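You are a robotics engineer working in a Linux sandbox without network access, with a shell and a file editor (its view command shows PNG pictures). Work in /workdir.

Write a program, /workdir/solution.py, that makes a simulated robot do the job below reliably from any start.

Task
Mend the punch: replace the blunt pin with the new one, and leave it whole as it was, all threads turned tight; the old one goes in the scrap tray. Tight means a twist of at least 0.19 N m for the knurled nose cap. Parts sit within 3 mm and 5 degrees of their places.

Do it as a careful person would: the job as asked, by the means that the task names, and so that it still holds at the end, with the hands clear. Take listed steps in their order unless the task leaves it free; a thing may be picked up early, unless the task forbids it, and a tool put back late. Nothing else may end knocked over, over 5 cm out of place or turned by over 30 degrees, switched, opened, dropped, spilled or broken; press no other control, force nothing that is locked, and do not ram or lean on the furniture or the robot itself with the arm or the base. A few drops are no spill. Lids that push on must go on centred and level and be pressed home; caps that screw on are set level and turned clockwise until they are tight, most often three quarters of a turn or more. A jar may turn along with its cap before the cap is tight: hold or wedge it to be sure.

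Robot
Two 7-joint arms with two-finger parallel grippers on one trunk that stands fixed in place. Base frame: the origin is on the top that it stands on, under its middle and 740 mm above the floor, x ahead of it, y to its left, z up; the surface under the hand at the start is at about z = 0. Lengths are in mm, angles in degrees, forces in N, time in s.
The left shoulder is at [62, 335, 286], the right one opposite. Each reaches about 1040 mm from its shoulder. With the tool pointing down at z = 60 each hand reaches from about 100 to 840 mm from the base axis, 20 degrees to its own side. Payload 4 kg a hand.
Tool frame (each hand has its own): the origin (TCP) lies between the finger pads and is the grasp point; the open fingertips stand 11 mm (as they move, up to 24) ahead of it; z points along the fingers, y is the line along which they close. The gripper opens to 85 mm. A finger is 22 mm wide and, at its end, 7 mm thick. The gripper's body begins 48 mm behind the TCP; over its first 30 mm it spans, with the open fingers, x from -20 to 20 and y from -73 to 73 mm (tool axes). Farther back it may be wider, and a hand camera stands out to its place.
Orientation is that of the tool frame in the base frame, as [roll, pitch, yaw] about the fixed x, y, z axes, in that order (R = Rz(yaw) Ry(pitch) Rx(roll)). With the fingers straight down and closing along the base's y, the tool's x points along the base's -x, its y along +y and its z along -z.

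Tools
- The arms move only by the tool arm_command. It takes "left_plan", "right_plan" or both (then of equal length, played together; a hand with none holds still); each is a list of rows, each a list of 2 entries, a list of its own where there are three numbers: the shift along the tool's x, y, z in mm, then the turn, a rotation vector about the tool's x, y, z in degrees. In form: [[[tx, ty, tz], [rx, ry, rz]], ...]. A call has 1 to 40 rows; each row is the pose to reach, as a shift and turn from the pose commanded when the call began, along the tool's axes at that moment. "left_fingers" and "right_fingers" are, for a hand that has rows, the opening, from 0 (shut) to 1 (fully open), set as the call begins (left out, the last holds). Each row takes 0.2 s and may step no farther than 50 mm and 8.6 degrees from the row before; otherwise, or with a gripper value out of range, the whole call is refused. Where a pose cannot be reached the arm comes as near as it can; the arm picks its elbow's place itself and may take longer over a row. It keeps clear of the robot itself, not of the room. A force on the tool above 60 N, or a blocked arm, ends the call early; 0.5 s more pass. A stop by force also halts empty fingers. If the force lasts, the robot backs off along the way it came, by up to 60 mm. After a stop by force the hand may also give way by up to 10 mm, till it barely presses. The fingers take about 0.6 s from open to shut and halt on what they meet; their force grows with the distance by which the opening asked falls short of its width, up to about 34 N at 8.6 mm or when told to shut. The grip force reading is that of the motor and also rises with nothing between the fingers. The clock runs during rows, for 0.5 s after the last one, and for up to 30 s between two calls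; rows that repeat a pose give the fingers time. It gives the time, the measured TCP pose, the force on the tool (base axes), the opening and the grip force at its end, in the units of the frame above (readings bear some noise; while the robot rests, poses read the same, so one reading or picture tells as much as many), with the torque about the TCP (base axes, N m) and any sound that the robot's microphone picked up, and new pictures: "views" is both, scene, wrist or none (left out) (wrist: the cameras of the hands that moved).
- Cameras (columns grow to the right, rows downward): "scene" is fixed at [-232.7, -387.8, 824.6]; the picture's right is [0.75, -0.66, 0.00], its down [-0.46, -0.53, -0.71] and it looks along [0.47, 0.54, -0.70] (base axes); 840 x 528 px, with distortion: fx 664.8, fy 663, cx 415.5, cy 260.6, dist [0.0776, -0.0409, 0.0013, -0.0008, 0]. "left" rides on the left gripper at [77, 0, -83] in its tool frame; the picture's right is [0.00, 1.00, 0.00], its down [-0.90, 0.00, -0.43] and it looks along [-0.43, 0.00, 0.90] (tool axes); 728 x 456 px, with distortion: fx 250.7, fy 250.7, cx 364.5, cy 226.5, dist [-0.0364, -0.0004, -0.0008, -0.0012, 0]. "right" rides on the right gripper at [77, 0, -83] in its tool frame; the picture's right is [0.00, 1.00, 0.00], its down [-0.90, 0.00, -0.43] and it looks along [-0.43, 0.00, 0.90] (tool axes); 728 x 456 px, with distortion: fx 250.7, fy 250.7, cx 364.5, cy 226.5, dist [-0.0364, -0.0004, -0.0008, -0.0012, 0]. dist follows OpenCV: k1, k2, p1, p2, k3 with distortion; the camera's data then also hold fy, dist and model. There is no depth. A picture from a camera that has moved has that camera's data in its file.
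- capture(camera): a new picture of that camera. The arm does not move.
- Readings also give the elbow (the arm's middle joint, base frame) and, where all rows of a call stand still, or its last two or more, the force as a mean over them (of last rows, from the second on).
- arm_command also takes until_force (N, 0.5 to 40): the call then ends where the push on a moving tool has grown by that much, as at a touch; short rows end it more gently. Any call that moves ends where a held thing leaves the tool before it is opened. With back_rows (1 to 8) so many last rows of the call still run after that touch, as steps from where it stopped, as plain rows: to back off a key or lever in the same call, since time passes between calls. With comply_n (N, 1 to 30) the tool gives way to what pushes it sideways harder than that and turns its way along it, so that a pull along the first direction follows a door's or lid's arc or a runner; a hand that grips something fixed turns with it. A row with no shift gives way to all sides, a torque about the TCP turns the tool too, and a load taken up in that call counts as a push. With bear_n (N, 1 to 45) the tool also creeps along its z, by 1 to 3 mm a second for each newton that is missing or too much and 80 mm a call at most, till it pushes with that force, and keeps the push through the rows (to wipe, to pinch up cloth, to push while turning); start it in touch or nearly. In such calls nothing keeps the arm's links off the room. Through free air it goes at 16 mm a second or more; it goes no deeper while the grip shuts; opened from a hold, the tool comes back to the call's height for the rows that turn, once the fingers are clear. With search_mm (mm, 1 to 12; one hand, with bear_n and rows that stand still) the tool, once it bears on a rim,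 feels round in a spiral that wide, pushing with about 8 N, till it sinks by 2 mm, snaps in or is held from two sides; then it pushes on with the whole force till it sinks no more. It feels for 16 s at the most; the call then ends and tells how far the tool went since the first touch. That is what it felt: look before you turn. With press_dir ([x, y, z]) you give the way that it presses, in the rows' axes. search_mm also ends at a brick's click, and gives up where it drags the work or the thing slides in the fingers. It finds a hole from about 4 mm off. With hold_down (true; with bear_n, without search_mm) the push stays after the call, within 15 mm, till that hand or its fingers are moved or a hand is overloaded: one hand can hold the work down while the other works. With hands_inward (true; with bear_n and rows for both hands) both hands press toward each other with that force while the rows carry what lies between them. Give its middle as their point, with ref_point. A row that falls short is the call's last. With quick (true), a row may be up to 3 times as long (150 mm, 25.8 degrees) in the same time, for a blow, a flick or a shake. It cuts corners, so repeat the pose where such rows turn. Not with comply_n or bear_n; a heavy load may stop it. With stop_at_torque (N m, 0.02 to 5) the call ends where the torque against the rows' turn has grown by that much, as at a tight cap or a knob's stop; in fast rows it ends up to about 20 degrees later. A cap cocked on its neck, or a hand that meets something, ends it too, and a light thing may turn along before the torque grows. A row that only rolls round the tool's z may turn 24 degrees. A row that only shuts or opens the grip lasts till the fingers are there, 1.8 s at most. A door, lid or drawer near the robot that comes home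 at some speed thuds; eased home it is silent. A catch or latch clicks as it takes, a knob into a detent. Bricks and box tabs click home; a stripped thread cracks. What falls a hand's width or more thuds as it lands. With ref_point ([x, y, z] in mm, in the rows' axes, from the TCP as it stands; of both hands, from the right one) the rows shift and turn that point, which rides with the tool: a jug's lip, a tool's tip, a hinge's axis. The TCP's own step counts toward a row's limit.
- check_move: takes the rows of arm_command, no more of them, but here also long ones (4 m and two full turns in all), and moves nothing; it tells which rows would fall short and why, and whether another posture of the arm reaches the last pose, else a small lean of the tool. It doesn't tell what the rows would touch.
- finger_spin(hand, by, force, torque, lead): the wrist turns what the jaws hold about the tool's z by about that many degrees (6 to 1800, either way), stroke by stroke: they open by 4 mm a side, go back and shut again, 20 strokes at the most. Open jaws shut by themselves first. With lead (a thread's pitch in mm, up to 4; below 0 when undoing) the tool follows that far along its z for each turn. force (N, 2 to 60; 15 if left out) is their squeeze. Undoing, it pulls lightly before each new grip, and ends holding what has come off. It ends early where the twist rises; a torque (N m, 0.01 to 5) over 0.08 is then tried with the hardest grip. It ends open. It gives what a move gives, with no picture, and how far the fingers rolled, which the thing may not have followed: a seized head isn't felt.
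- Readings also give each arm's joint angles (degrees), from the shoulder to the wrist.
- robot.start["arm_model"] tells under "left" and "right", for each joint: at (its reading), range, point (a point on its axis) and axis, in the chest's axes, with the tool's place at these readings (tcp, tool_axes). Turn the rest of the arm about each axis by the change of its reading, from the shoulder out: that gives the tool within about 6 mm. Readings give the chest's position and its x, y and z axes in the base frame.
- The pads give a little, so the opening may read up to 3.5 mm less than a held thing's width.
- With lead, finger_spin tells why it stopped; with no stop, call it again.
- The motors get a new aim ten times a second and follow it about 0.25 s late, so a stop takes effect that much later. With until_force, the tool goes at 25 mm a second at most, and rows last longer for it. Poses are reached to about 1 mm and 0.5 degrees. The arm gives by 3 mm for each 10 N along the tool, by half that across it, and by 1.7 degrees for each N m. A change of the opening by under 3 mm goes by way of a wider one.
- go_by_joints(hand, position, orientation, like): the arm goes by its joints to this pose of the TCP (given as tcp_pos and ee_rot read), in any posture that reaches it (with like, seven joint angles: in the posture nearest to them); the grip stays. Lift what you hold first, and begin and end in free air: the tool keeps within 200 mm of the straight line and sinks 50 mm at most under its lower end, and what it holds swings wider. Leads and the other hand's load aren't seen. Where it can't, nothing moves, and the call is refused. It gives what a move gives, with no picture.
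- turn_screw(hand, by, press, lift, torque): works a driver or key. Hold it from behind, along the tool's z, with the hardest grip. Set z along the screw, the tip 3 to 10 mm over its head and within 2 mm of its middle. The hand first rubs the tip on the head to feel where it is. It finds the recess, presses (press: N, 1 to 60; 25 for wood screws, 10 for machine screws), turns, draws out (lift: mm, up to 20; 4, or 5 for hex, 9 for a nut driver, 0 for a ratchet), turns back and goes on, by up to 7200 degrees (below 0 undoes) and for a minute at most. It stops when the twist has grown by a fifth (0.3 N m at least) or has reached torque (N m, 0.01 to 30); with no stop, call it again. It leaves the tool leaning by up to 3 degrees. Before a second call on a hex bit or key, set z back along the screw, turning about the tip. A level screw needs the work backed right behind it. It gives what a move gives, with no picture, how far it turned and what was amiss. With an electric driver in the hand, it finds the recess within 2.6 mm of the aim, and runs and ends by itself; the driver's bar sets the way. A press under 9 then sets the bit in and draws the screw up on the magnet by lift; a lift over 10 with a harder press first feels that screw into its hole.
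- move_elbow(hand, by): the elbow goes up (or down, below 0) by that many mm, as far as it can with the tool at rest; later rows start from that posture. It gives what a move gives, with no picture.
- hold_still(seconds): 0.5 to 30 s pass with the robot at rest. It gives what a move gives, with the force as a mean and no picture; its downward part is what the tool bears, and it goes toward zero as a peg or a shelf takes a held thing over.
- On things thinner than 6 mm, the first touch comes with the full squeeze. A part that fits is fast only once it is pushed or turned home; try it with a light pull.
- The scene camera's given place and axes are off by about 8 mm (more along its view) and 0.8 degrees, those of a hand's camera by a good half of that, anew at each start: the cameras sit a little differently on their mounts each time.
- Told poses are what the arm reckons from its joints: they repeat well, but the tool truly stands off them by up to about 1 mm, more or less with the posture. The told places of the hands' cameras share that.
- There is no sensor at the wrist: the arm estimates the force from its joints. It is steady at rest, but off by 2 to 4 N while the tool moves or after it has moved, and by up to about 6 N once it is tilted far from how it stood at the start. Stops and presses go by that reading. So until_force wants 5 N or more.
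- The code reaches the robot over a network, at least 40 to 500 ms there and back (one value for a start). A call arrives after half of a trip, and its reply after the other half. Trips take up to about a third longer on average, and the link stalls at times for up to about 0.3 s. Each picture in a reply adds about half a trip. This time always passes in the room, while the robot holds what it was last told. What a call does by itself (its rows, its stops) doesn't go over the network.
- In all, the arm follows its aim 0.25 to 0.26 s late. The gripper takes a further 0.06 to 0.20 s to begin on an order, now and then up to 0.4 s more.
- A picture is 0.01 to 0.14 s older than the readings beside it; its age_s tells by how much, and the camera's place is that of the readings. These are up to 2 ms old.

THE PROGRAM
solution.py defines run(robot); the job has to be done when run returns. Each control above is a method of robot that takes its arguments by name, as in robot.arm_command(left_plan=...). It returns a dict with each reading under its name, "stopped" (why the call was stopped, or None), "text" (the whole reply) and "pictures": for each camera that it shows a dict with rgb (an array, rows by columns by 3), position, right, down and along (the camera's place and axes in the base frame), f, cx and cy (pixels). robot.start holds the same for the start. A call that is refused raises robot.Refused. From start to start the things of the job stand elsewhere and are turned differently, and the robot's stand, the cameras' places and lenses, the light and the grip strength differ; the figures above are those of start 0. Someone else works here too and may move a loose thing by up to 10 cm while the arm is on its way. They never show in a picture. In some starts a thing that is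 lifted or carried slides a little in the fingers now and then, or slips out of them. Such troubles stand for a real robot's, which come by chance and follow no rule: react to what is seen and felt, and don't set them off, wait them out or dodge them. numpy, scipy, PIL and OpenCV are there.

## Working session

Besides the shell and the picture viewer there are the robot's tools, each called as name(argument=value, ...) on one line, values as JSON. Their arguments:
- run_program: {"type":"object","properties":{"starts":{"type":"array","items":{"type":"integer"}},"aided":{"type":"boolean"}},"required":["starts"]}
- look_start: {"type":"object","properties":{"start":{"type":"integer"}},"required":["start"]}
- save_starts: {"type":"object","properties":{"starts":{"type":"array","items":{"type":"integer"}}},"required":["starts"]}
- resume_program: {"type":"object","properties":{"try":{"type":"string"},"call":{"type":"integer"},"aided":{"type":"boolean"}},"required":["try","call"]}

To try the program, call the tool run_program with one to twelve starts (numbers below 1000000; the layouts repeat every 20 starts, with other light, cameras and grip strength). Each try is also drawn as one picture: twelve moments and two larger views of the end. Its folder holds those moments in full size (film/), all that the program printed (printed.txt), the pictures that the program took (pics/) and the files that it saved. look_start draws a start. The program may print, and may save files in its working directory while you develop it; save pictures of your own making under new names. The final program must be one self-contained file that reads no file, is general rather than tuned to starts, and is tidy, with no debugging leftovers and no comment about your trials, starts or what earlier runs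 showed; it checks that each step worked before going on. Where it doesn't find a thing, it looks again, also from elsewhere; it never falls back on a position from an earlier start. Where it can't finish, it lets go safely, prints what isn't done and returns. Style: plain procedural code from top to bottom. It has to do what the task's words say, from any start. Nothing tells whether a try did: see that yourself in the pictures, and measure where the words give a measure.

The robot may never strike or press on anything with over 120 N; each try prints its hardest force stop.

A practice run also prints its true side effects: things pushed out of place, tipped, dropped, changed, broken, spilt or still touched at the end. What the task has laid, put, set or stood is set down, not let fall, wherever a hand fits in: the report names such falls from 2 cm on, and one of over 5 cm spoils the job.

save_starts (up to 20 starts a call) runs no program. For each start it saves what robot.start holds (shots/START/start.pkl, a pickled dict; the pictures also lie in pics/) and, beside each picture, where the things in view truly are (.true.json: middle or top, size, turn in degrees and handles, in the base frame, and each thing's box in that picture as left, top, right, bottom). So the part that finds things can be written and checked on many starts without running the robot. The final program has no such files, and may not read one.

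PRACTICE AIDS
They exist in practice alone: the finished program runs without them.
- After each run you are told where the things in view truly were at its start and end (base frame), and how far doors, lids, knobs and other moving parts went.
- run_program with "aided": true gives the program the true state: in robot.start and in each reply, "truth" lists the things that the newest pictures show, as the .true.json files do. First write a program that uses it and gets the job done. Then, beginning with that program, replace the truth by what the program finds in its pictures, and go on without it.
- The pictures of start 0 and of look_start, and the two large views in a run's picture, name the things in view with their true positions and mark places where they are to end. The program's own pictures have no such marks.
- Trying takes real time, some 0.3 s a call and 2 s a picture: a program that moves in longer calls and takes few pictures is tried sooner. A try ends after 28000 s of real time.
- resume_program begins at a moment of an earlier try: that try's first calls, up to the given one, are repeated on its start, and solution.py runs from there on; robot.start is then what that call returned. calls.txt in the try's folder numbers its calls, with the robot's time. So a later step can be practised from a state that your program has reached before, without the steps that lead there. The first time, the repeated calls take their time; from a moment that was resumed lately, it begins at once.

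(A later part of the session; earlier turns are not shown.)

```bash
cd /workdir && cat src/20_parts.py src/30_room.py
```

```text
# ---------------------------------------------------------------- loose parts, as solids of revolution

def outline(name, foot, axis, eye):
    """Points on a part's visible edges, and the edges' directions, as seen from a place."""
    part = PARTS[name]
    stations, radii = np.array(part["profile"], float).T
    side = np.cross(axis, foot + axis * stations[-1] / 2 - eye + 1e-3)
    side /= np.linalg.norm(side)
    front = np.cross(axis, side)
    points, tangents = [], []
    for station in np.arange(2.0, stations[-1] - 1.0, 4.0):
        radius = np.interp(station, stations, radii)
        slope = (np.interp(station + 0.2, stations, radii) - radius) / 0.2
        for sign in (-1.0, 1.0):
            points.append(foot + station * axis + sign * radius * side)
            tangents.append(axis + sign * slope * side)
    for station, radius in part["rims"]:
        for angle in np.linspace(0.0, 2 * np.pi, 20, endpoint=False):
            points.append(foot + station * axis + radius * (np.cos(angle) * side + np.sin(angle) * front))
            tangents.append(np.cos(angle) * front - np.sin(angle) * side)
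    points, tangents = np.array(points), np.array(tangents)
    toward = (eye - points) / np.linalg.norm(eye - points, axis=1, keepdims=True)
    probes = points[:, None] + np.array([1.5, 3.0, 6.0, 10.0, 15.0, 22.0, 32.0, 45.0])[:, None] * toward[:, None] - foot
    along = probes @ axis
    inside = np.linalg.norm(probes - along[..., None] * axis, axis=2) < np.interp(along, stations, radii, 0.0, 0.0) - 0.5
    shown = ~inside.any(1)
    return points[shown], tangents[shown]


def match(name, views, foot, axis, shifts):
    """How well a part's edges and colour agree with the views, for each shift of a pose."""
    part = PARTS[name]
    total, weight = 0.0, 0.0
    for view in views:
        points, tangents = outline(name, foot, axis, view["position"])
        run = project(view, points + 0.5 * tangents) - project(view, points)
        double = 2.0 * np.arctan2(run[:, 1], run[:, 0])
        pixels = project(view, points + shifts[:, None])
        edges, free = sample(view["edges"], pixels), sample(view["free"], pixels).mean(1)
        total += -(edges[..., 0] * np.cos(double) + edges[..., 1] * np.sin(double)).mean(1)
        weight += free
        if part["colour"]:
            middle = foot + axis * part["length"] / 2
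            total += 0.5 * (sample(view[part["colour"]], project(view, middle + 0.75 * (points - middle) + shifts[:, None])).mean(1) - 0.6 * free)
    return total / np.maximum(weight, 0.6 * len(views))


def resting(name, point, direction):
    """Foot and axis of a part whose marked place is over a point: standing, or lying in a direction."""
    part = PARTS[name]
    if direction is None:
        return at(point, floor_height(point)), UP
    axis = heading(direction) * math.cos(math.radians(part["droop"])) - UP * math.sin(math.radians(part["droop"]))
    return at(point, floor_height(point) + part["radius"]) - part["mark"] * axis, axis


def best_rest(name, views, point, directions, half, pitch):
    """The best match round a point among some ways of resting: score, point and direction."""
    shifts = grid((0.0, 0.0), half, pitch, 0.0).reshape(-1, 3)
    scores = np.array([match(name, views, *resting(name, point, direction), shifts) for direction in directions])
    way, shift = np.unravel_index(scores.argmax(), scores.shape)
    return scores[way, shift], at(point, 0.0) + shifts[shift], directions[way]


def refine_rest(name, views, point, direction, half):
    """A resting pose made exact by finer and finer searches."""
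    for reach, pitch, swing in ((half, max(1.0, half / 8.0), 4.0), (1.5, 0.3, 1.0)):
        directions = [None] if direction is None else direction + swing * np.arange(-3, 4)
        score, point, direction = best_rest(name, views, point, directions, reach, pitch)
    return score, point, direction


def likely_points(name, views, near, half):
    """Free places where a part's colour shows, or for bare steel anything small and unlike the table."""
    colour = PARTS[name]["colour"]
    plane = grid(near, half, 3.0, 0.0)
    evidence = np.maximum(*[ndimage.gaussian_filter(share(views, colour or "odd", plane + UP * height), 2.0) for height in (10.0, 22.0)])
    cells = np.argwhere((evidence == ndimage.maximum_filter(evidence, 7)) & (evidence > 0.12))
    points = plane[tuple(cells.T)][np.argsort(-evidence[tuple(cells.T)])]
    free = (room_clearance(points + 90.0 * UP) > 8.0) & (solid_clearance(points + 20.0 * UP, name) > 4.0)
    return points[free][:40]


def find_part(name, views, near, half):
    """Foot and axis of a part that stands or lies within a square, or None."""
    part = PARTS[name]
    points = likely_points(name, views, near, half)
    fits = [refine_rest(name, views, point, None, 9.0) for point in points]
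    if not any(fit[0] > 0.55 for fit in fits):
        for point in points[:16]:
            nearest = sorted(views, key=lambda view: apart(view["position"], point))[:3]
            rough = [best_rest(name, nearest, point - along * heading(direction), [direction], 7.5, 2.5)
                     for direction in np.arange(0.0, 360.0, 8.0) for along in np.arange(0.0, part["length"] / 1.5 - 10.0, 17.0)]
            fits.append(refine_rest(name, views, *max(rough, key=lambda fit: fit[0])[1:], 4.0))
    score, point, direction = max(fits, key=lambda fit: fit[0], default=(0.0, None, None))
    note('find', name, len(points), sorted(fits, key=lambda fit: -fit[0])[:3])  # dev
    return resting(name, point, direction) if score > 0.42 else None


def turned(pose, name, spin):
    """A part's pose turned about the upright through its middle."""
    foot, axis = pose
    swung = Rotation.from_euler("z", spin, degrees=True).apply(axis)
    return foot + (axis - swung) * PARTS[name]["length"] / 2.0, swung


def confirm_part(name, view, half):
    """Make a loose part's place exact from a close view; False if it isn't about where it was."""
    pose = state["poses"][name]
    for reach, pitch, swing in ((half, half / 8.0, 3.0), (1.5, 0.3, 1.0)):
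        shifts = grid((0.0, 0.0), reach, pitch, 0.0).reshape(-1, 3)
        poses = [pose] if abs(pose[1][2]) > 0.9 else [turned(pose, name, swing * step) for step in range(-3, 4)]
        scores = np.array([match(name, [view], *each, shifts) for each in poses])
        way, shift = np.unravel_index(scores.argmax(), scores.shape)
        pose = poses[way][0] + shifts[shift], poses[way][1]
    note('confirm', name, scores.max(), pose[0] + pose[1] * PARTS[name]["length"] / 2, pose[1], 'shift', pose[0] - state["poses"][name][0], truth_of(name))  # dev
    if scores.max() > 0.36:
        state["poses"][name] = pose
    return scores.max() > 0.36


# ---------------------------------------------------------------- clearance

def within(point, place, half_length, half_width):
    """Whether a point lies over a rectangle that is given by its middle and turn."""
    offset = at(point, 0.0) - place[0]
    return abs(offset @ heading(place[1])) < half_length and abs(offset @ heading(place[1] + 90.0)) < half_width


def floor_height(point):
    """The height of the punch's plate, the tray's floor or the table under a point."""
    return 12.0 if within(point, state["punch"], 60.0, 45.0) else 4.0 if within(point, state["tray"], 60.0, 45.0) else 0.0


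def map_room(views):
    """Keep a field of distances to all that stands about and has no model of its own."""
    heights, cells = height_map(views), grid(MAP_CENTRE, MAP_HALF, MAP_PITCH, 0.0)
    modelled = cells[..., 0] < 125.0
    for (middle, turn), length, width in ((state["punch"], 95.0, 80.0), (state["tray"], 115.0, 85.0)):
        modelled |= (np.abs((cells - middle) @ heading(turn)) < length) & (np.abs((cells - middle) @ heading(turn + 90.0)) < width)
    for name, (foot, axis) in state["poses"].items():
        for station in np.arange(0.0, PARTS[name]["length"], 10.0):
            modelled |= np.linalg.norm((cells - foot - station * axis)[..., :2], axis=2) < 16.0
    heights[modelled] = 0.0
    blobs, count = ndimage.label(heights > 0)
    heights[np.bincount(blobs.ravel(), minlength=count + 1)[blobs] * MAP_PITCH ** 2 < 400.0] = 0.0
    beside = {level: cv2.distanceTransform((heights < level).astype(np.uint8), cv2.DIST_L2, 5) * MAP_PITCH for level in MAP_LEVELS[1:]}
    state["room"] = np.dstack([np.min([np.maximum(distance, height - level) for level, distance in beside.items()], 0)
                               for height in np.arange(0.0, 440.0, MAP_PITCH).tolist()]).astype(np.float16)
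    state["bare"] = share(views, "table", cells)


def map_cells(points):
    """The map's indices for an array of points."""
    corner = at(MAP_CENTRE, MAP_HALF) - MAP_HALF
    return tuple(np.clip(np.round((points - corner) / MAP_PITCH).astype(int), 0, np.array(state["room"].shape) - 1).T)


def room_clearance(points):
    return state["room"][map_cells(points)].astype(float)


def solid_clearance(points, skip=None):
    """For each point, about how far it is from the robot's stand, the punch, the tray and the parts."""
    punch, (tray, turn) = state["punch"], state["tray"]
    boxes = [(*punch, 60.0, 45.0, 0.0, 12.0), (*punch, 34.0, 30.0, 0.0, 42.0), (np.array([-20.0, 0.0, 0.0]), 0.0, 90.0, 27.0, 83.0, 108.0)]
    for sign in (-1.0, 1.0):
        boxes.append((tray + sign * 63.0 * heading(turn), turn, 2.5, 50.0, 0.0, 28.0))
        boxes.append((tray + sign * 48.0 * heading(turn + 90.0), turn, 65.0, 2.5, 0.0, 28.0))
    rods = [(punch[0], UP, 15.0, 76.0), (np.zeros(3), UP, 49.0, 83.0), (105.0 * UP, np.array([-0.26, 0.0, 0.966]), 25.0, 700.0)]
    rods += [(at(SHOULDER[hand], 0.0), UP, 58.0, 340.0) for hand in HANDS]
    rods += [(foot, axis, PARTS[name]["radius"], PARTS[name]["length"]) for name, (foot, axis) in state["poses"].items() if name != skip]
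    distances = []
    for middle, angle, length, width, low, high in boxes:
        offset = points - middle
        distances.append(np.max([np.abs(offset @ heading(angle)) - length, np.abs(offset @ heading(angle + 90.0)) - width, low - offset[:, 2], offset[:, 2] - high], 0))
    for foot, axis, radius, length in rods:
        along = (points - foot) @ axis
        distances.append(np.max([np.linalg.norm(points - foot - along[:, None] * axis, axis=1) - radius, -along, along - length], 0))
    return np.min(distances, 0)


@functools.lru_cache
def hand_points(gap):
    """Points all over the fingers, palm, camera and wrist, in the tool frame."""
    half, tip = gap / 2.0, fingertip(gap)
    blocks = [((-11, 11), (half, half + 8), (tip - 10, tip), 8), ((-11, 11), (half, half + 14), (tip - 42, tip - 10), 11),
              ((-19, 19), (half, half + 33), (-48, tip - 42), 13), ((-20, 20), (0, 60 + 0.36 * half), (-98, -48), 14),
              ((-56, -30), (0, 18), (-125, -80), 18), ((38, 102), (0, 15), (-126, -80), 16), ((38, 84), (0, 47), (-175, -136), 16),
              ((-38, 38), (0, 38), (-240, -98), 20), ((-50, 50), (0, 50), (-360, -240), 26)]
    points = []
    for *spans, pitch in blocks:
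        block = np.stack(np.meshgrid(*[np.linspace(low, high, math.ceil((high - low) / pitch) + 1) for low, high in spans]), -1)
        block[1:-1, 1:-1, 1:-1] = np.nan
        points.append(block[~np.isnan(block[..., 0])])
    points = np.concatenate(points)
    return np.concatenate([points, points * [1.0, -1.0, 1.0]])


def held_points():
    """Points all over the held part, in the tool frame."""
    name, foot, axis = state["held"]
    across = np.array([0.0, 1.0, 0.0]), np.cross(axis, [0.0, 1.0, 0.0])
    profile = np.array(PARTS[name]["profile"], float).T
    stations = np.r_[profile[0], np.linspace(0.0, profile[0, -1], 6)]
    return np.array([foot + station * axis + np.interp(station, *profile) * (math.cos(angle) * across[0] + math.sin(angle) * across[1])
                     for station in stations for angle in np.arange(8) * math.pi / 4])


def hang(axes, gap):
    """The height of the lowest point of the hand and what it holds, over the TCP."""
    local = np.concatenate([hand_points(round(gap)), held_points()]) if state["held"] else hand_points(round(gap))
    return (local @ axes[2]).min()


def in_sight(name, eye):
    """Whether nothing stands between a place and the middle of a part."""
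    foot, axis = state["poses"][name]
    return solid_clearance(np.linspace(foot + axis * PARTS[name]["length"] / 2.0, eye, 30), name).min() > 0.0


def clearance(hand, poses, gap, skip=None, load=False):
    """The least room round a hand and its forearm, and with load round what it holds, over some poses of the tool."""
    local = hand_points(round(gap))
    if load and state["held"]:
        local = np.concatenate([local, held_points()])
    points = np.concatenate([position + local @ axes.T for position, axes in poses])
    behind = np.tile(local[:, 2] < -30.0, len(poses))
    wrists = [position - WRIST_LENGTH * axes[:, 2] for position, axes in poses]
    forearm = np.concatenate([np.linspace(wrist, top_elbow(hand, wrist), 6) for wrist in wrists])
    return min(room_clearance(points).min(), solid_clearance(points, skip).min(), points[behind, 2].min(), room_clearance(forearm).min() - 60.0)


def top_elbow(hand, wrist):
    """Where the elbow is when it stands as high as it can for a place of the wrist."""
    reach = np.linalg.norm(wrist - SHOULDER[hand])
    line = (wrist - SHOULDER[hand]) / reach
    along = min(UPPER_ARM, (UPPER_ARM ** 2 - FOREARM ** 2 + reach ** 2) / (2.0 * reach))
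    upward = UP - line[2] * line
    return SHOULDER[hand] + along * line + math.sqrt(UPPER_ARM ** 2 - along ** 2) * upward / max(np.linalg.norm(upward), 1e-6)


def strain(hand, position, axes):
    """How near a pose is to the ends of the arm's reach and of its wrist's bend and roll; infinite beyond them."""
    wrist = position - WRIST_LENGTH * axes[:, 2]
    reach, outward = np.linalg.norm(wrist - SHOULDER[hand]), bearing(wrist - SHOULDER[hand])
    if not 250.0 < reach < 715.0:
        return math.inf
    forearm = wrist - top_elbow(hand, wrist)
    bend = math.degrees(math.atan2(forearm @ heading(outward), -forearm[2]) - math.atan2(axes[:, 2] @ heading(outward), -axes[2, 2]))
    if not 4.0 < bend < 118.0:
        return math.inf
    roll = abs(wrap(yaw_and_lean(axes)[0] - bearing(position - SHOULDER[hand])))
    return max(0.0, 285.0 - reach) * 0.6 + max(0.0, reach - 600.0) * 0.3 + max(0.0, 25.0 - bend) + max(0.0, roll - 120.0) * 0.5
```

```bash
cd /workdir && cat src/40_move.py src/50_look.py
```

```text
# ---------------------------------------------------------------- moving

def measured(hand):
    reply = state["reply"]
    return np.array(reply[hand + "_tcp_pos"], float), Rotation.from_euler("xyz", reply[hand + "_ee_rot"], degrees=True).as_matrix()


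def finger_gap():
    return state["reply"][state["hand"] + "_finger_gap"]


def aim():
    """The position, yaw and lean that the working hand was last sent to."""
    position, axes = state["aim"][state["hand"]]
    return (position, *yaw_and_lean(axes))


def path(begin, end, step, turn):
    """Tool poses in even steps from one position, yaw and lean to another, turning the short way."""
    shift, spin, tip = end[0] - begin[0], wrap(end[1] - begin[1]), end[2] - begin[2]
    count = max(1, math.ceil(max(np.linalg.norm(shift) / step, math.hypot(spin, tip) / turn)))
    return [(begin[0] + part * shift, tool_axes(begin[1] + part * spin, begin[2] + part * tip)) for part in np.arange(1, count + 1) / count]


def as_rows(poses):
    start, axes = state["aim"][state["hand"]]
    return [[(axes.T @ (position - start)).tolist(), Rotation.from_matrix(axes.T @ turned).as_rotvec(degrees=True).tolist()] for position, turned in poses]


def play(poses, **options):
    """Send the working hand through poses; False if it was stopped or fell short."""
    hand = state["hand"]
    dev_drop(poses, options)  # dev
    state["reply"] = state["robot"].arm_command(**{hand + "_plan": as_rows(poses)}, **options)
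    note_move(hand, poses, options)  # dev
    arrived = not state["reply"]["stopped"] and "bear_n" not in options and np.linalg.norm(measured(hand)[0] - poses[-1][0]) < 6.0
    state["aim"][hand] = poses[-1] if arrived else measured(hand)
    if state["held"]:
        if not arrived:
            state["reply"] = state["robot"].hold_still(seconds=0.7)
        if finger_gap() < PARTS[state["held"][0]]["width"] - 6.0:
            raise Dropped()
    return arrived


def move(position=None, yaw=None, lean=None, step=35.0, turn=7.5, **options):
    """Move the working hand in a straight line; what is left out stays as it is."""
    goal = [old if new is None else new for old, new in zip(aim(), (position, yaw, lean))]
    poses = path(aim(), goal, step, turn)
    return all(play(poses[first:first + 40], **options) for first in range(0, len(poses), 40))


def glide(position=None, yaw=None, lean=None):
    """Move through free air, and learn from the reading what the arm's aim really is."""
    if not move(position, yaw, lean) and not move(position, yaw, lean, until_force=15):
        raise Stuck("the arm didn't get where it was sent")
    position, axes = state["aim"][state["hand"]]
    state["aim"][state["hand"]] = (position + measured(state["hand"])[0]) / 2.0, axes


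def feel_to(position, force=7.0):
    """Move slowly to a position; False if the hand touched something on the way."""
    return move(position, step=4.0, until_force=force)


def set_fingers(gap):
    play([state["aim"][state["hand"]]] * 3, **{state["hand"] + "_fingers": gap / 85.0})


def roll(angle, pace=22.0, height=None, gap=None, **options):
    """Set the fingers, then turn the hand about its own axis, anticlockwise seen from above, and end at a height; False if it was stopped."""
    position, axes = state["aim"][state["hand"]]
    count = math.ceil(abs(angle) / pace)
    poses = [(position, axes @ Rotation.from_euler("z", -angle * row / count, degrees=True).as_matrix()) for row in range(1, count + 1)]
    if height is not None:
        poses.append((at(position, height), poses[-1][1]))
    if gap is not None:
        poses, options[state["hand"] + "_fingers"] = [(position, axes)] * 3 + poses, gap / 85.0
    return play(poses, **options)


def raise_elbow():
    """Bring the elbow back up if the arm has swung it down toward the table."""
    hand = state["hand"]
    position, axes = measured(hand)
    height = state["reply"][hand + "_elbow"][2]
    sag = top_elbow(hand, position - WRIST_LENGTH * axes[:, 2])[2] - height
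    if sag > 45.0 and height < 600.0:
        state["reply"] = state["robot"].move_elbow(hand=hand, by=sag - 5.0)
        note('  elbow', sag, state["reply"][hand + "_elbow"], state["reply"][hand + "_joint angles"])  # dev


def in_reach(waypoints):
    """Whether the arm says that it can follow the working hand through some waypoints."""
    poses = [pose for begin, end in zip([aim()] + waypoints, waypoints) for pose in path(begin, end, 90.0, 25.0)]
    verdict = state["robot"].check_move(**{state["hand"] + "_plan": as_rows(poses[:39] + poses[-1:])})["text"]
    note('route', waypoints[-1], verdict[22:110]) if 'short' in verdict else None  # dev
    return "short" not in verdict


def route(position, yaw, lean):
    """Waypoints up, across and down to a pose, at the lowest height that is clear and in reach; or None.

    The hand turns with no more than a slight lean, which keeps the wrist from flipping over.
    """
    hand, (start, yaw0, lean0) = state["hand"], aim()
    out0, out1 = bearing(start - SHOULDER[hand]), bearing(position - SHOULDER[hand])
    spin = wrap(yaw - out1) - wrap(yaw0 - out0) + wrap(out1 - out0)
    slight0, slight1 = (lean0, lean) if abs(spin) < 20.0 else np.clip([lean0, lean], -25.0, 25.0)
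    lowest = min(hang(tool_axes(yaw, each), finger_gap()) for each in (lean0, slight0, slight1, lean))
    for height in SAFE_HEIGHT - lowest + np.array([0.0, 30.0, 60.0, 100.0, 140.0, 190.0, 240.0, 300.0]):
        top, over = at(start, max(height, start[2])), at(position, max(height, position[2]))
        across = [(top + part * (over - top), yaw0 + part * spin, slight0 + part * (slight1 - slight0)) for part in np.linspace(0.0, 1.0, int(abs(spin) // 100.0) + 2)]
        waypoints = [(top, yaw0, lean0)] + across + [(over, yaw, lean)]
        poses = [pose for begin, end in zip(waypoints, waypoints[1:]) for pose in path(begin, end, 20.0, 12.0)]
        if all(strain(hand, *pose) < math.inf for pose in poses) and clearance(hand, poses, finger_gap(), load=True) > 14.0:
            waypoints.append((position, yaw, lean))
            return waypoints if in_reach(waypoints) else None
    return None


def travel(waypoints):
    for position, yaw, lean in waypoints:
        start, yaw0, lean0 = aim()
        if np.linalg.norm(position - start) > 2.0 or abs(wrap(yaw - yaw0)) + abs(lean - lean0) > 1.0:
            glide(position, yaw, lean)
            raise_elbow()


def ranked(options, gap, skip=None, load=False):
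    """The best few of (cost, hand, position, yaw, lean, way in), with strain and lack of room added to the cost."""
    costed = [(cost + strain(hand, position, tool_axes(yaw, lean)), hand, position, yaw, lean, way) for cost, hand, position, yaw, lean, way in options]
    best = []
    for cost, hand, position, yaw, lean, way in sorted(costed, key=lambda option: option[0]):
        if cost == math.inf or len(best) == 10 and cost > best[-1][0]:
            break
        room = clearance(hand, [(position + part * way, tool_axes(yaw, lean)) for part in (0.0, 0.3, 0.6, 1.0)], gap, skip, load)
        if room > 1.5:
            best = sorted(best + [(cost + 120.0 / min(room, 20.0), hand, position, yaw, lean, way)], key=lambda option: option[0])[:10]
    return best


def approach(best):
    """Travel to the way in of the first ranked option that can be reached; its position, yaw and lean, or None."""
    for hand in dict.fromkeys(option[1] for option in best):
        use_hand(hand)
        for afresh in (False, True):
            if afresh or abs(state["reply"][hand + "_joint angles"][4]) > 110.0:
                go_home()
            for cost, _, position, yaw, lean, way in (option for option in best if option[1] == hand):
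                waypoints = route(position + way, yaw, lean)
                if waypoints:
                    note('approach', hand, cost, position, yaw, lean)  # dev
                    travel(waypoints)
                    return position, yaw, lean
    return None


def turning_cost(hand, yaw):
    """The price of changing hands, or of turning the working one to a yaw."""
    return 0.03 * abs(wrap(yaw - aim()[1])) if hand == state["hand"] else 25.0 if hand == state["main"] else 60.0


def go_home():
    """Raise the working hand and take it to its own side, in the arm's usual posture."""
    hand = state["hand"]
    if aim()[0][2] < 345.0:
        glide(at(aim()[0], 350.0))
    state["reply"] = state["robot"].go_by_joints(hand=hand, position=[480.0, SIDE[hand] * 260.0, 350.0], orientation=[180.0, 0.0, 0.0],
                                                 like=[10.0, 20.0, 0.0, 85.0, 0.0, 75.0, -10.0])
    state["aim"][hand] = measured(hand)


def stow():
    """Lift the working hand from its home to where it is out of the other arm's way."""
    side = SIDE[state["hand"]]
    glide(np.array([450.0, side * 335.0, 450.0]), 0.0, 0.0)
    glide(np.array([520.0, side * 335.0, 640.0]), 0.0, 60.0)


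def use_hand(hand):
    """Make a hand the working one, with the other stowed and its own camera calibrated."""
    if hand != state["hand"]:
        go_home()
        stow()
        state["hand"] = hand
        glide(np.array([450.0, SIDE[hand] * 335.0, 450.0]), 0.0, 0.0)
        go_home()
    if hand not in state["mount"]:
        calibrate()
    state["punch"] = state["punch by"].get(hand, state["punch"])


# ---------------------------------------------------------------- looking

def take_picture():
    hand = state["hand"]
    reply = state["robot"].capture(camera=hand)
    note_picture(hand, reply)  # dev
    return dict(new_view(hand, reply["pictures"][hand], finger_gap()), idx=len(DEV["meta"]) - 1)  # dev
    return new_view(hand, reply["pictures"][hand], finger_gap())


def look():
    return read_view(take_picture())


def pictures_round(point, offsets):
    """Pictures of a point from up to three sides, with the TCP at some offsets toward the camera's side."""
    hand, pictures = state["hand"], []
    outward = bearing(point - SHOULDER[hand])
    for side in (100.0, 0.0, -100.0):
        for offset in offsets:
            options = [(0.3 * height + 0.4 * abs(swing), hand, at(point, height) + offset * heading(outward + side + swing), outward + side + swing, 0.0, 0.0 * UP)
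                       for height in (178.0, 215.0, 270.0, 340.0) for swing in (0.0, -20.0, 20.0)]
            if approach(ranked(options, finger_gap())):
                pictures.append(take_picture())
    return pictures


def calibrate():
    """Find how the working hand's camera sits on its mount, and where this arm meets the punch's axis."""
    hand, pictures = state["hand"], []
    state["mount"][hand] = np.zeros(6)
    for offsets in ((-55.0, 5.0), (-80.0, -25.0)):
        pictures += pictures_round(state["punch"][0], offsets)
        fit = fit_mount(pictures, state["punch"][0])
        note('calibrate', hand, len(pictures), fit, truth_of('cap'))  # dev
        if fit:
            state["mount"][hand], state["punch by"][hand] = fit[0], fit[1:]
            state["pictures"] += pictures
            return
    raise Stuck("the screws of the punch's plate don't show")


def sweep(places):
    """Pictures from high over the working hand's side of the table, at (x, y to that side, lean)."""
    pictures = []
    for x, y, lean in places:
        glide(np.array([x, SIDE[state["hand"]] * y, 350.0]), 0.0, lean)
        pictures.append(take_picture())
    return pictures


def survey():
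    """Look over the table with both hands, and find the punch and the tray."""
    for hand in HANDS:
        state["hand"] = hand
        set_fingers(85.0)
        glide(at(aim()[0], max(aim()[0][2], 350.0)))
    for hand in HANDS if measured("left")[0][1] + measured("right")[0][1] > 0 else HANDS[::-1]:
        state["hand"] = hand
        go_home()
    for places in (((480, 260, 0), (480, 20, 25), (420, 20, 0), (240, 20, 0), (280, 260, 0)), ((560, 260, 25), (560, 60, 0), (330, 60, 15), (330, 330, -10))):
        for hand in HANDS:
            state["hand"] = hand
            pictures = sweep(places)
            state["hue"].setdefault(hand, table_hue(pictures))
            state["pictures"] += pictures
            glide(np.array([450.0, SIDE[hand] * 300.0, 350.0]), 0.0, 0.0)
        views = [read_view(picture) for picture in state["pictures"]]
        punch, state["tray"] = find_punch(views), find_tray(views, MAP_CENTRE, MAP_HALF)
        if punch is not None and state["tray"]:
            state["punch"] = punch, state["tray"][1]
            return views
    raise Stuck("the punch or the scrap tray isn't in sight")


def seated(name):
    """The pose of a part that is set on the punch."""
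    return at(state["punch"][0], PARTS[name]["seat"]), UP


def on_punch(name):
    return name in state["poses"] and apart(state["poses"][name][0], state["punch"][0]) < 8.0


def in_tray(name):
    """Whether both ends of a part are inside the scrap tray and low down."""
    foot, axis = state["poses"][name]
    return all(within(end, state["tray"], 66.0, 51.0) and end[2] < 27.0 for end in (foot, foot + axis * PARTS[name]["length"]))


def height_on_punch(name, views):
    """How far over its seat a part shows on the punch's axis, or None."""
    rises = np.arange(-9.0, 30.0, 0.5)
    scores = match(name, views, *seated(name), rises[:, None] * UP)
    note('on punch', name, scores.max(), rises[scores.argmax()], truth_of(name))  # dev
    return rises[scores.argmax()] if scores.max() > 0.4 else None


def loose_parts():
    return [name for name in state["poses"] if not on_punch(name) and not in_tray(name)]


def missing(name, view):
    """Whether a picture shows that a loose part has gone from its place."""
    foot, axis = state["poses"][name]
    middle = foot + axis * PARTS[name]["length"] / 2.0
    shown = sample(view["free"], project(view, outline(name, foot, axis, view["position"])[0])).mean() > 0.9
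    if not shown or apart(middle, view["position"]) > 260.0 or not in_sight(name, view["position"]):
        return False
    score = match(name, [view], foot, axis, grid((0.0, 0.0), 5.0, 0.8, 0.0).reshape(-1, 3)).max()
    note('  still', name, score, truth_of(name))  # dev
    return score < 0.3


def all_in_place(view):
    """Check the loose parts against a picture and search for those that have gone; False if any had."""
    gone = [name for name in loose_parts() if missing(name, view)]
    for name in gone:
        search(name, state["poses"][name][0])
    return not gone


def search(name, near):
    """Find a part that isn't where it was: round a point first, then farther and farther off."""
    state["poses"].pop(name, None)
    if not state["held"]:
        set_fingers(85.0)
    punch = state["punch"][0]
    spots = [near, punch] + [punch + 220.0 * heading(angle) for angle in (90.0, -90.0, 0.0, 45.0, -45.0, 180.0)]
    for spot in spots:
        views = [read_view(picture) for picture in pictures_round(spot, (20.0,))]
        if not views:
            continue
        if dev_search(name, views, spot): return  # dev
        if DEV.get("oracle"): continue  # dev
        rise = height_on_punch(name, views) if apart(spot, punch) < 90.0 else None
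        pose = find_part(name, views, spot, 240.0) if rise is None else (seated(name)[0] + rise * UP, UP)
        if pose:
            state["poses"][name] = pose
            return
    raise Stuck("the %s isn't in sight" % name)


def check_tray():
    """Look at the tray from where the hand is; False if it has been moved."""
    middle, turn = state["tray"]
    seen = find_tray([look()], middle, 45.0)
    return bool(seen) and apart(seen[0], middle) < 16.0 and abs(wrap(2.0 * (seen[1] - turn))) < 30.0


def locate_tray():
    """Find the tray anew from above."""
    for spot in (state["tray"][0], (state["tray"][0] + state["punch"][0]) / 2.0):
        seen = find_tray([read_view(picture) for picture in pictures_round(spot, (-40.0,))], state["tray"][0], 210.0)
        if seen:
            state["tray"] = seen
            return
    raise Stuck("the scrap tray isn't in sight")
```

```bash
cd /workdir && cat src/60_job.py
```

```text
# ---------------------------------------------------------------- taking parts

def grasp_position(name, station, yaw, lean):
    """Where the TCP must be for the pads to close on a station of a part as it rests, clear of the ground."""
    part, (foot, axis), axes = PARTS[name], state["poses"][name], tool_axes(yaw, lean)
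    point = foot + station * axis
    headroom = (point[2] - floor_height(point) - 1.5 - 11.0 * abs(axes[2, 0])) / -axes[2, 2]
    return point - (fingertip(part["width"]) - min(part["bite"], headroom)) * axes[:, 2]


def upright_lean(name, axis):
    """The lean that stands a part upright whose axis is given in the tool frame; the spring and the bush have no top."""
    lean = math.degrees(math.atan2(axis[0], -axis[2]))
    return wrap(2.0 * (lean - 20.0)) / 2.0 + 20.0 if name in ("spring", "bush") else lean


def level_lean(name, axis):
    """The lean that lays a part level whose axis is given in the tool frame."""
    return wrap(2.0 * (upright_lean(name, axis) + 70.0)) / 2.0 + 20.0


def lean_price(lean):
    """The price of having to set a part down at a lean."""
    return 0.7 * abs(lean) if -47.0 <= lean <= 68.0 else 200.0


def stack_top():
    """The height of the punch with what is on it."""
    return max([76.0] + [state["poses"][name][0][2] + PARTS[name]["length"] for name in state["poses"] if on_punch(name)])


def way_in(position, axes, direction, gap, top=0.0):
    """The shift along a direction that takes the hand from a pose to above all loose parts, and above a given top."""
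    return direction * max(0.0, max(SAFE_HEIGHT, top + 16.0) - position[2] - hang(axes, gap)) / direction[2]


def grasp_options(name):
    """Ways to take a part: from any side if it stands, across it if it lies."""
    part, (foot, axis) = PARTS[name], state["poses"][name]
    yaws = YAWS if abs(axis[2]) > 0.9 else [bearing(axis), bearing(-axis)]
    leans = LEANS if not on_punch(name) else (-40.0, -25.0) if name == "old pin" else (0.0,)
    stations = part["grips"][:1] if on_punch(name) else part["grips"][1:] if name == "old pin" else part["grips"]
    options = []
    for yaw, lean, station in itertools.product(yaws, leans, stations):
        axes, position = tool_axes(yaw, lean), grasp_position(name, station, yaw, lean)
        upright, level = upright_lean(name, axes.T @ axis), level_lean(name, axes.T @ axis)
        cost = lean_price(level * 0.7) if name == "old pin" else min(lean_price(upright), 150.0 + lean_price(level))
        cost += 0.3 * abs(lean) + 8.0 * stations.index(station)
        if not on_punch(name) and not in_sight(name, position + axes @ CAMERA):
            cost += 40.0
        way = way_in(position, axes, -axes[:, 2], part["opening"], stack_top() if on_punch(name) else 0.0)
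        for hand in [state["main"]] if on_punch(name) else HANDS:
            target = state["tray"][0] if name == "old pin" else state["punch"][0]
            onward = min(300.0, strain(hand, at(target, 120.0), tool_axes(bearing(target - SHOULDER[hand]), 0.0)))
            options.append((cost + onward + turning_cost(hand, yaw), hand, position, yaw, lean, way))
    return options


def follow(name, position, yaw):
    """Look at a loose part again and carry a grasp along with its exact pose; None if it or another has been moved."""
    view, (foot, axis) = look(), state["poses"][name]
    if in_sight(name, view["position"]) and not confirm_part(name, view, 12.0):
        search(name, foot)
        return None
    if not all_in_place(view):
        return None
    spin = wrap(bearing(state["poses"][name][1]) - bearing(axis))
    return state["poses"][name][0] + Rotation.from_euler("z", spin, degrees=True).apply(position - foot), yaw + spin


def grip(name):
    """Shut the fingers on a part and note how it sits in them; False if they met something else."""
    position, axes = measured(state["hand"])
    set_fingers(0.0)
    if abs(finger_gap() - PARTS[name]["width"]) > 3.5:
        return False
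    foot, axis = state["poses"].pop(name)
    foot, axis = axes.T @ (foot - position) * [1.0, 0.0, 1.0], axes.T @ axis * [1.0, 0.0, 1.0]
    axis /= np.linalg.norm(axis)
    if (tool_axes(0.0, upright_lean(name, axis)) @ axis)[2] < 0.0:
        foot, axis = foot + PARTS[name]["length"] * axis, -axis
    state["held"] = name, foot, axis
    return True


def held_pose():
    """The held part's foot and axis in the base frame."""
    position, axes = measured(state["hand"])
    return position + axes @ state["held"][1], axes @ state["held"][2]


def draw_off():
    """Draw the held part straight up off the punch."""
    if not move(aim()[0] + (stack_top() + 18.0 - held_pose()[0][2]) * UP, step=4.0, until_force=25):
        raise Stuck("the %s doesn't come off the punch" % state["held"][0])


def back_off():
    """Draw the hand back along its own axis to above the loose parts."""
    position, axes = state["aim"][state["hand"]]
    way = way_in(position, axes, -axes[:, 2], finger_gap())
    move(position - max(45.0, np.linalg.norm(way)) * axes[:, 2], step=20.0)


def pick(name):
    """Take a part from the punch or the table; False if it wasn't as expected, in which case it has been found anew."""
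    part, loose = PARTS[name], not on_punch(name)
    chosen = approach(ranked(grasp_options(name), part["opening"], name))
    if not chosen:
        raise Stuck("the %s can't be reached" % name)
    position, yaw, lean = chosen
    set_fingers(part["opening"])
    if loose:
        grasp = follow(name, position, yaw)
        if not grasp:
            return False
        position, yaw = grasp
    way = tool_axes(yaw, lean)[:, 2]
    glide(position + way * ((aim()[0] - position) @ way), yaw, lean)
    if feel_to(position):
        view = look() if loose else None
        if loose and in_sight(name, view["position"]):
            confirm_part(name, view, 4.0)
        if grip(name):
            if loose:
                move(aim()[0] + 8.0 * UP, step=4.0)
                back_off()
            else:
                draw_off()
            return True
    set_fingers(part["opening"])
    back_off()
    search(name, state["poses"][name][0])
    return False


# ---------------------------------------------------------------- putting parts down

def let_go():
    """Open the fingers, note where the part was left, and draw back."""
    name = state["held"][0]
    state["poses"][name], state["held"] = held_pose(), None
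    set_fingers(PARTS[name]["opening"])
    back_off()


def setting(point, yaw, lean):
    """The TCP's position and way in with which the held part comes down on the ground with its middle over a point."""
    (name, foot, axis), axes = state["held"], tool_axes(yaw, lean)
    middle = axes @ (foot + axis * PARTS[name]["length"] / 2.0)
    position = at(point - middle, floor_height(point) - hang(axes, PARTS[name]["width"]))
    return position, yaw, lean, way_in(position, axes, UP, PARTS[name]["width"])


def set_down(position):
    """Lower the held part to a position until it is borne, and let go; False if it met something higher up."""
    feel_to(position + 12.0 * UP)
    move(position - 8.0 * UP, step=2.0, until_force=6)
    if aim()[0][2] > position[2] + 14.0:
        return False
    let_go()
    return True


def parking_spots():
    """Bare spots of the table with their prices: near the punch, but well away from the robot and all other things."""
    punch, others = state["punch"][0], [state["poses"][name][0] for name in loose_parts()]
    spots = grid(punch, 300.0, 20.0, 0.0).reshape(-1, 3)
    bare = ndimage.minimum_filter(ndimage.uniform_filter(state["bare"], 3), 13)[map_cells(spots)[:2]] > 0.5
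    rooms = np.minimum(solid_clearance(spots + 5.0 * UP), room_clearance(spots + 5.0 * UP))
    for spot, room in zip(spots[bare & (rooms > 45.0)], rooms[bare & (rooms > 45.0)]):
        crowding = sum(max(0.0, 120.0 - apart(spot, other)) for other in others) + max(0.0, 170.0 - apart(spot, state["tray"][0]))
        yield 0.15 * apart(spot, punch) + 0.5 * (crowding + max(0.0, 80.0 - room) + max(0.0, 190.0 - spot[0])), spot


def set_aside():
    """Put the held part on a bare spot of the table: upright if the hand can lean so, or else on its side with its top away from the arm."""
    hand, (name, _, axis) = state["hand"], state["held"]
    lean = upright_lean(name, axis)
    if lean_price(lean) > 100.0:
        lean = level_lean(name, axis)
    for _ in range(4):
        options = []
        for (price, spot), yaw in itertools.product(sorted(parking_spots(), key=lambda entry: entry[0])[:60], YAWS[::3]):
            inward = -(tool_axes(yaw, lean) @ axis) @ heading(bearing(spot - SHOULDER[hand]))
            options.append((price + 40.0 * inward + turning_cost(hand, yaw), hand, *setting(spot, yaw, lean)))
        chosen = approach(ranked(options, PARTS[name]["opening"]))
        if not chosen:
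            break
        if not all_in_place(look()):
            continue
        if set_down(chosen[0]):
            foot, axis = state["poses"][name]
            state["poses"][name] = resting(name, foot + PARTS[name]["mark"] * axis, None if axis[2] > 0.9 else bearing(axis))
            if not confirm_part(name, look(), 8.0):
                search(name, foot)
            return
        state["bare"][map_cells(grid(held_pose()[0], 8.0, 4.0, 0.0).reshape(-1, 3))[:2]] = 0.0
    raise Stuck("there is no room to set the %s down" % name)


def scrap():
    """Lay the held pin in the tray, as flat as the tray's rim lets the hand come."""
    hand, (name, _, axis) = state["hand"], state["held"]
    level = level_lean(name, axis)
    for _ in range(4):
        middle, turn = state["tray"]
        options = [(20.0 * abs(math.sin(math.radians(swing))) + 0.5 * abs(level + tilt) + 0.1 * abs(tilt), hand, *setting(middle, turn + swing, level + tilt))
                   for swing in YAWS for tilt in (-28.0, -15.0, 0.0, 15.0, 28.0)]
        chosen = approach(ranked(options, PARTS[name]["opening"], load=True))
        if not chosen:
            return set_aside()
        if check_tray() and set_down(chosen[0]):
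            return search(name, middle)
        locate_tray()
    raise Stuck("the scrap tray doesn't stay in place")


def fit():
    """Set the held part on the punch, feeling for its seat; set it aside if it is held the wrong way for that."""
    hand, (name, foot, axis) = state["hand"], state["held"]
    lean, seat, top = upright_lean(name, axis), seated(name)[0], stack_top()
    options = [(turning_cost(hand, yaw), hand, seat + 6.0 * UP - tool_axes(yaw, lean) @ foot, yaw, lean, (max(top + 12.0, SAFE_HEIGHT) - seat[2]) * UP) for yaw in YAWS]
    stack = {other: state["poses"].pop(other) for other in list(state["poses"]) if on_punch(other)}
    best = ranked(options, PARTS[name]["opening"]) if lean_price(lean) < 100.0 else []
    state["poses"].update(stack)
    chosen = approach(best)
    if not chosen:
        return set_aside()
    look()  # dev
    position = chosen[0] - 6.0 * UP
    glide(at(position, aim()[0][2]))
    move(position - 6.0 * UP, step=3.0, until_force=7)
    if aim()[0][2] > position[2] + 9.0:
        down = state["aim"][hand][1].T @ -UP
        play([state["aim"][hand]] * 3, bear_n=6, search_mm=5, press_dir=down.tolist())
    note('fit', name, aim()[0] - position)  # dev
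    if aim()[0][2] > position[2] + 14.0:
        draw_off()
        return set_aside()
    let_go()
    rise = height_on_punch(name, [look()])
    if rise is None:
        return search(name, seat)
    state["poses"][name] = seat + (rise if rise > 5.0 else 0.0) * UP, UP


# ---------------------------------------------------------------- the cap's thread

def cap_height():
    """The TCP's height for turning the cap where it now is on its thread."""
    return grasp_position("cap", PARTS["cap"]["grips"][0], 0.0, 0.0)[2]


def run_cap(angle):
    """Note that the cap has been turned anticlockwise along its thread."""
    seat = PARTS["cap"]["seat"]
    height = np.clip(state["poses"]["cap"][0][2] + THREAD_PITCH * angle / 360.0, seat - THREAD_LENGTH, seat)
    state["poses"]["cap"] = at(state["punch"][0], height), UP


def reach_cap(side):
    """Bring the main hand's open fingers round the cap, rolled to one end of a stroke."""
    hand = state["main"]
    use_hand(hand)
    outward, position = bearing(state["punch"][0] - SHOULDER[hand]), at(state["punch"][0], cap_height())
    options = [(abs(shift), hand, position, outward + shift + side * STROKE / 2.0, 0.0, (180.0 - position[2]) * UP) for shift in (0.0, 30.0, -30.0)]
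    if not approach(ranked(options, PARTS["cap"]["opening"], "cap")):
        raise Stuck("the cap can't be reached")
    set_fingers(PARTS["cap"]["opening"])
    glide(at(position, 165.0))
    if not feel_to(position):
        raise Stuck("something is in the way of the cap")


def turn_cap(angle, pace, shift, **options):
    """Grip the cap, turn it and then pull or press a little; False if the turn was stopped."""
    yaw = aim()[1]
    free = roll(angle, pace, aim()[0][2] + shift, 0.0, **options)
    if abs(finger_gap() - PARTS["cap"]["width"]) > 3.5:
        raise Stuck("the fingers don't meet the cap")
    run_cap(wrap(aim()[1] - yaw))
    return free


def roll_back(yaw):
    """Let go of the cap and roll back to the beginning of a stroke."""
    roll(wrap(yaw - aim()[1]) + 0.01, height=cap_height(), gap=PARTS["cap"]["opening"])
    if apart(measured(state["hand"])[0], state["punch"][0]) > 1.2:
        glide(at(state["punch"][0], cap_height()), yaw, 0.0)


def unscrew_cap():
    """Turn the cap off stroke by stroke, until a light pull lifts it, and draw it off."""
    reach_cap(-1.0)
    yaw = aim()[1]
    for stroke in range(22):
        before = measured(state["hand"])[0][2]
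        turn_cap(STROKE, 12.0 if stroke == 0 else 22.0, 5.0 if stroke >= 7 else 0.0)
        if measured(state["hand"])[0][2] - before > 3.4:
            state["poses"]["cap"] = state["poses"]["cap"][0] + 4.0 * UP, UP
            if grip("cap"):
                draw_off()
                return True
        roll_back(yaw)
    raise Stuck("the cap doesn't come loose")


def twist():
    """The torque with which the cap resists being turned clockwise, as read."""
    return state["reply"][state["hand"] + "_wrist_torque"][2]


def tighten():
    """Turn the cap on in small steps; True if it bore a twist that shows it tight."""
    set_fingers(0.0)
    rest = twist()
    for _ in range(10):
        roll(-2.0)
        if twist() - rest > TIGHT_TWIST + 0.1:
            break
    loaded = twist()
    set_fingers(PARTS["cap"]["opening"])
    note('tight', rest, loaded, twist())  # dev
    return loaded - twist() > TIGHT_TWIST


def screw_cap_on():
    """Run the cap down, slowly toward the end of its thread, tighten it, and see that it is down."""
    reach_cap(1.0)
    yaw, bottom = aim()[1], PARTS["cap"]["seat"] - THREAD_LENGTH
    for stroke in range(20):
        to_go = state["poses"]["cap"][0][2] - bottom
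        free = turn_cap(-STROKE, 22.0 if to_go > 1.0 else 6.0, -1.0, stop_at_torque=0.3)
        note('turned', stroke, free, to_go, twist())  # dev
        roll_back(yaw)
        if (not free or to_go < 0.1) and tighten():
            back_off()
            rise = height_on_punch("cap", [look()])
            if stroke < 6 and (rise is None or rise > -3.5):
                raise Stuck("the cap has jammed high on its thread")
            return
    raise Stuck("the cap doesn't come tight")


# ---------------------------------------------------------------- the job

def choose_hand():
    """The hand that reaches both the punch and the tray most easily."""
    punch, (tray, turn) = state["punch"][0], state["tray"]

    def price(hand):
        laying = min(strain(hand, at(tray, 45.0), tool_axes(turn + end, 22.0)) for end in (0.0, 180.0))
        return strain(hand, at(punch, 105.0), tool_axes(bearing(punch - SHOULDER[hand]), 0.0)) + laying + 0.1 * apart(punch, SHOULDER[hand])

    return min(HANDS, key=price)


def prepare():
    """Find everything, choose the hand that does the work, and stow the other."""
    views = survey()
    state["main"] = choose_hand()
    state["hand"] = next(hand for hand in HANDS if hand != state["main"])
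    stow()
    state["hand"] = state["main"]
    state["poses"] = {name: seated(name) for name in ("old pin", "cap")}
    map_room(views)
    use_hand(state["main"])
    views = [read_view(picture) for picture in state["pictures"]]
    own = [view for view in views if view["hand"] == state["main"]]
    state["tray"] = find_tray(own, state["tray"][0], 60.0) or state["tray"]
    state["poses"] = {name: seated(name) for name in ("old pin", "spring", "bush")}
    state["poses"]["cap"] = seated("cap")[0] - THREAD_LENGTH * UP, UP
    if dev_search("new pin", own, state["punch"][0]): return map_room(views)  # dev
    pin = find_part("new pin", own, state["punch"][0], 420.0)
    if pin:
        state["poses"]["new pin"] = pin
    else:
        search("new pin", state["punch"][0])
    map_room(views)


def off_punch(name):
    return not on_punch(name)


def on_seat(name):
    return on_punch(name) and state["poses"][name][0][2] < PARTS[name]["seat"] + 5.0


def transfer(name, put, done):
    """Take a part and put it down until it is seen to be where it belongs; after a drop, find it and go on."""
    for _ in range(10):
        if name not in state["poses"]: return  # dev
        if done(name):
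            return
        try:
            threaded = name == "cap" and on_punch(name) and state["poses"][name][0][2] < PARTS[name]["seat"] - 4.0
            if unscrew_cap() if threaded else pick(name):
                put()
        except Dropped:
            near, state["held"] = held_pose()[0], None
            note('DROPPED', name, near)  # dev
            search(name, at(near, 0.0))
    if not done(name):
        raise Stuck("the %s doesn't get where it belongs" % name)


def give_up():
    """Set down what is held and raise the hand."""
    try:
        if state["held"]:
            set_aside()
    except (Stuck, Dropped, state["robot"].Refused):
        pass
    if state["held"]:
        state["held"] = None
        feel_to(at(aim()[0], 25.0))
    set_fingers(60.0)
    move(at(aim()[0], max(aim()[0][2], 300.0)))


def run(robot):
    state.clear()
    state.update(robot=robot, reply=robot.start, hand="left", held=None, pictures=[], poses={}, hue={}, mount={})
    state.update({"aim": {hand: measured(hand) for hand in HANDS}, "punch by": {}})
    steps = [("find the punch, the tray and the new pin", prepare)]
    steps += [("take the %s off" % name, functools.partial(transfer, name, set_aside, off_punch)) for name in ("cap", "bush", "spring")]
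    steps += [("scrap the old pin", functools.partial(transfer, "old pin", scrap, in_tray))]
    steps += [("fit the %s" % name, functools.partial(transfer, name, fit, on_seat)) for name in ("new pin", "spring", "bush", "cap")]
    steps += [("tighten the cap", screw_cap_on)]
    steps = dev_steps(steps)  # dev
    for number, (label, step) in enumerate(steps):
        note('=====', label)  # dev
        try:
            step()
        except (Stuck, robot.Refused) as trouble:
            note('STUCK', trouble)  # dev
            if DEV.get("go on"): give_up(); continue  # dev
            print("Stopped: %s. Not done: %s." % (trouble, "; ".join(label for label, _ in steps[number:])))
            return give_up()
    glide(at(aim()[0], 260.0))
    print("The punch is mended and the old pin is in the scrap tray.")
```

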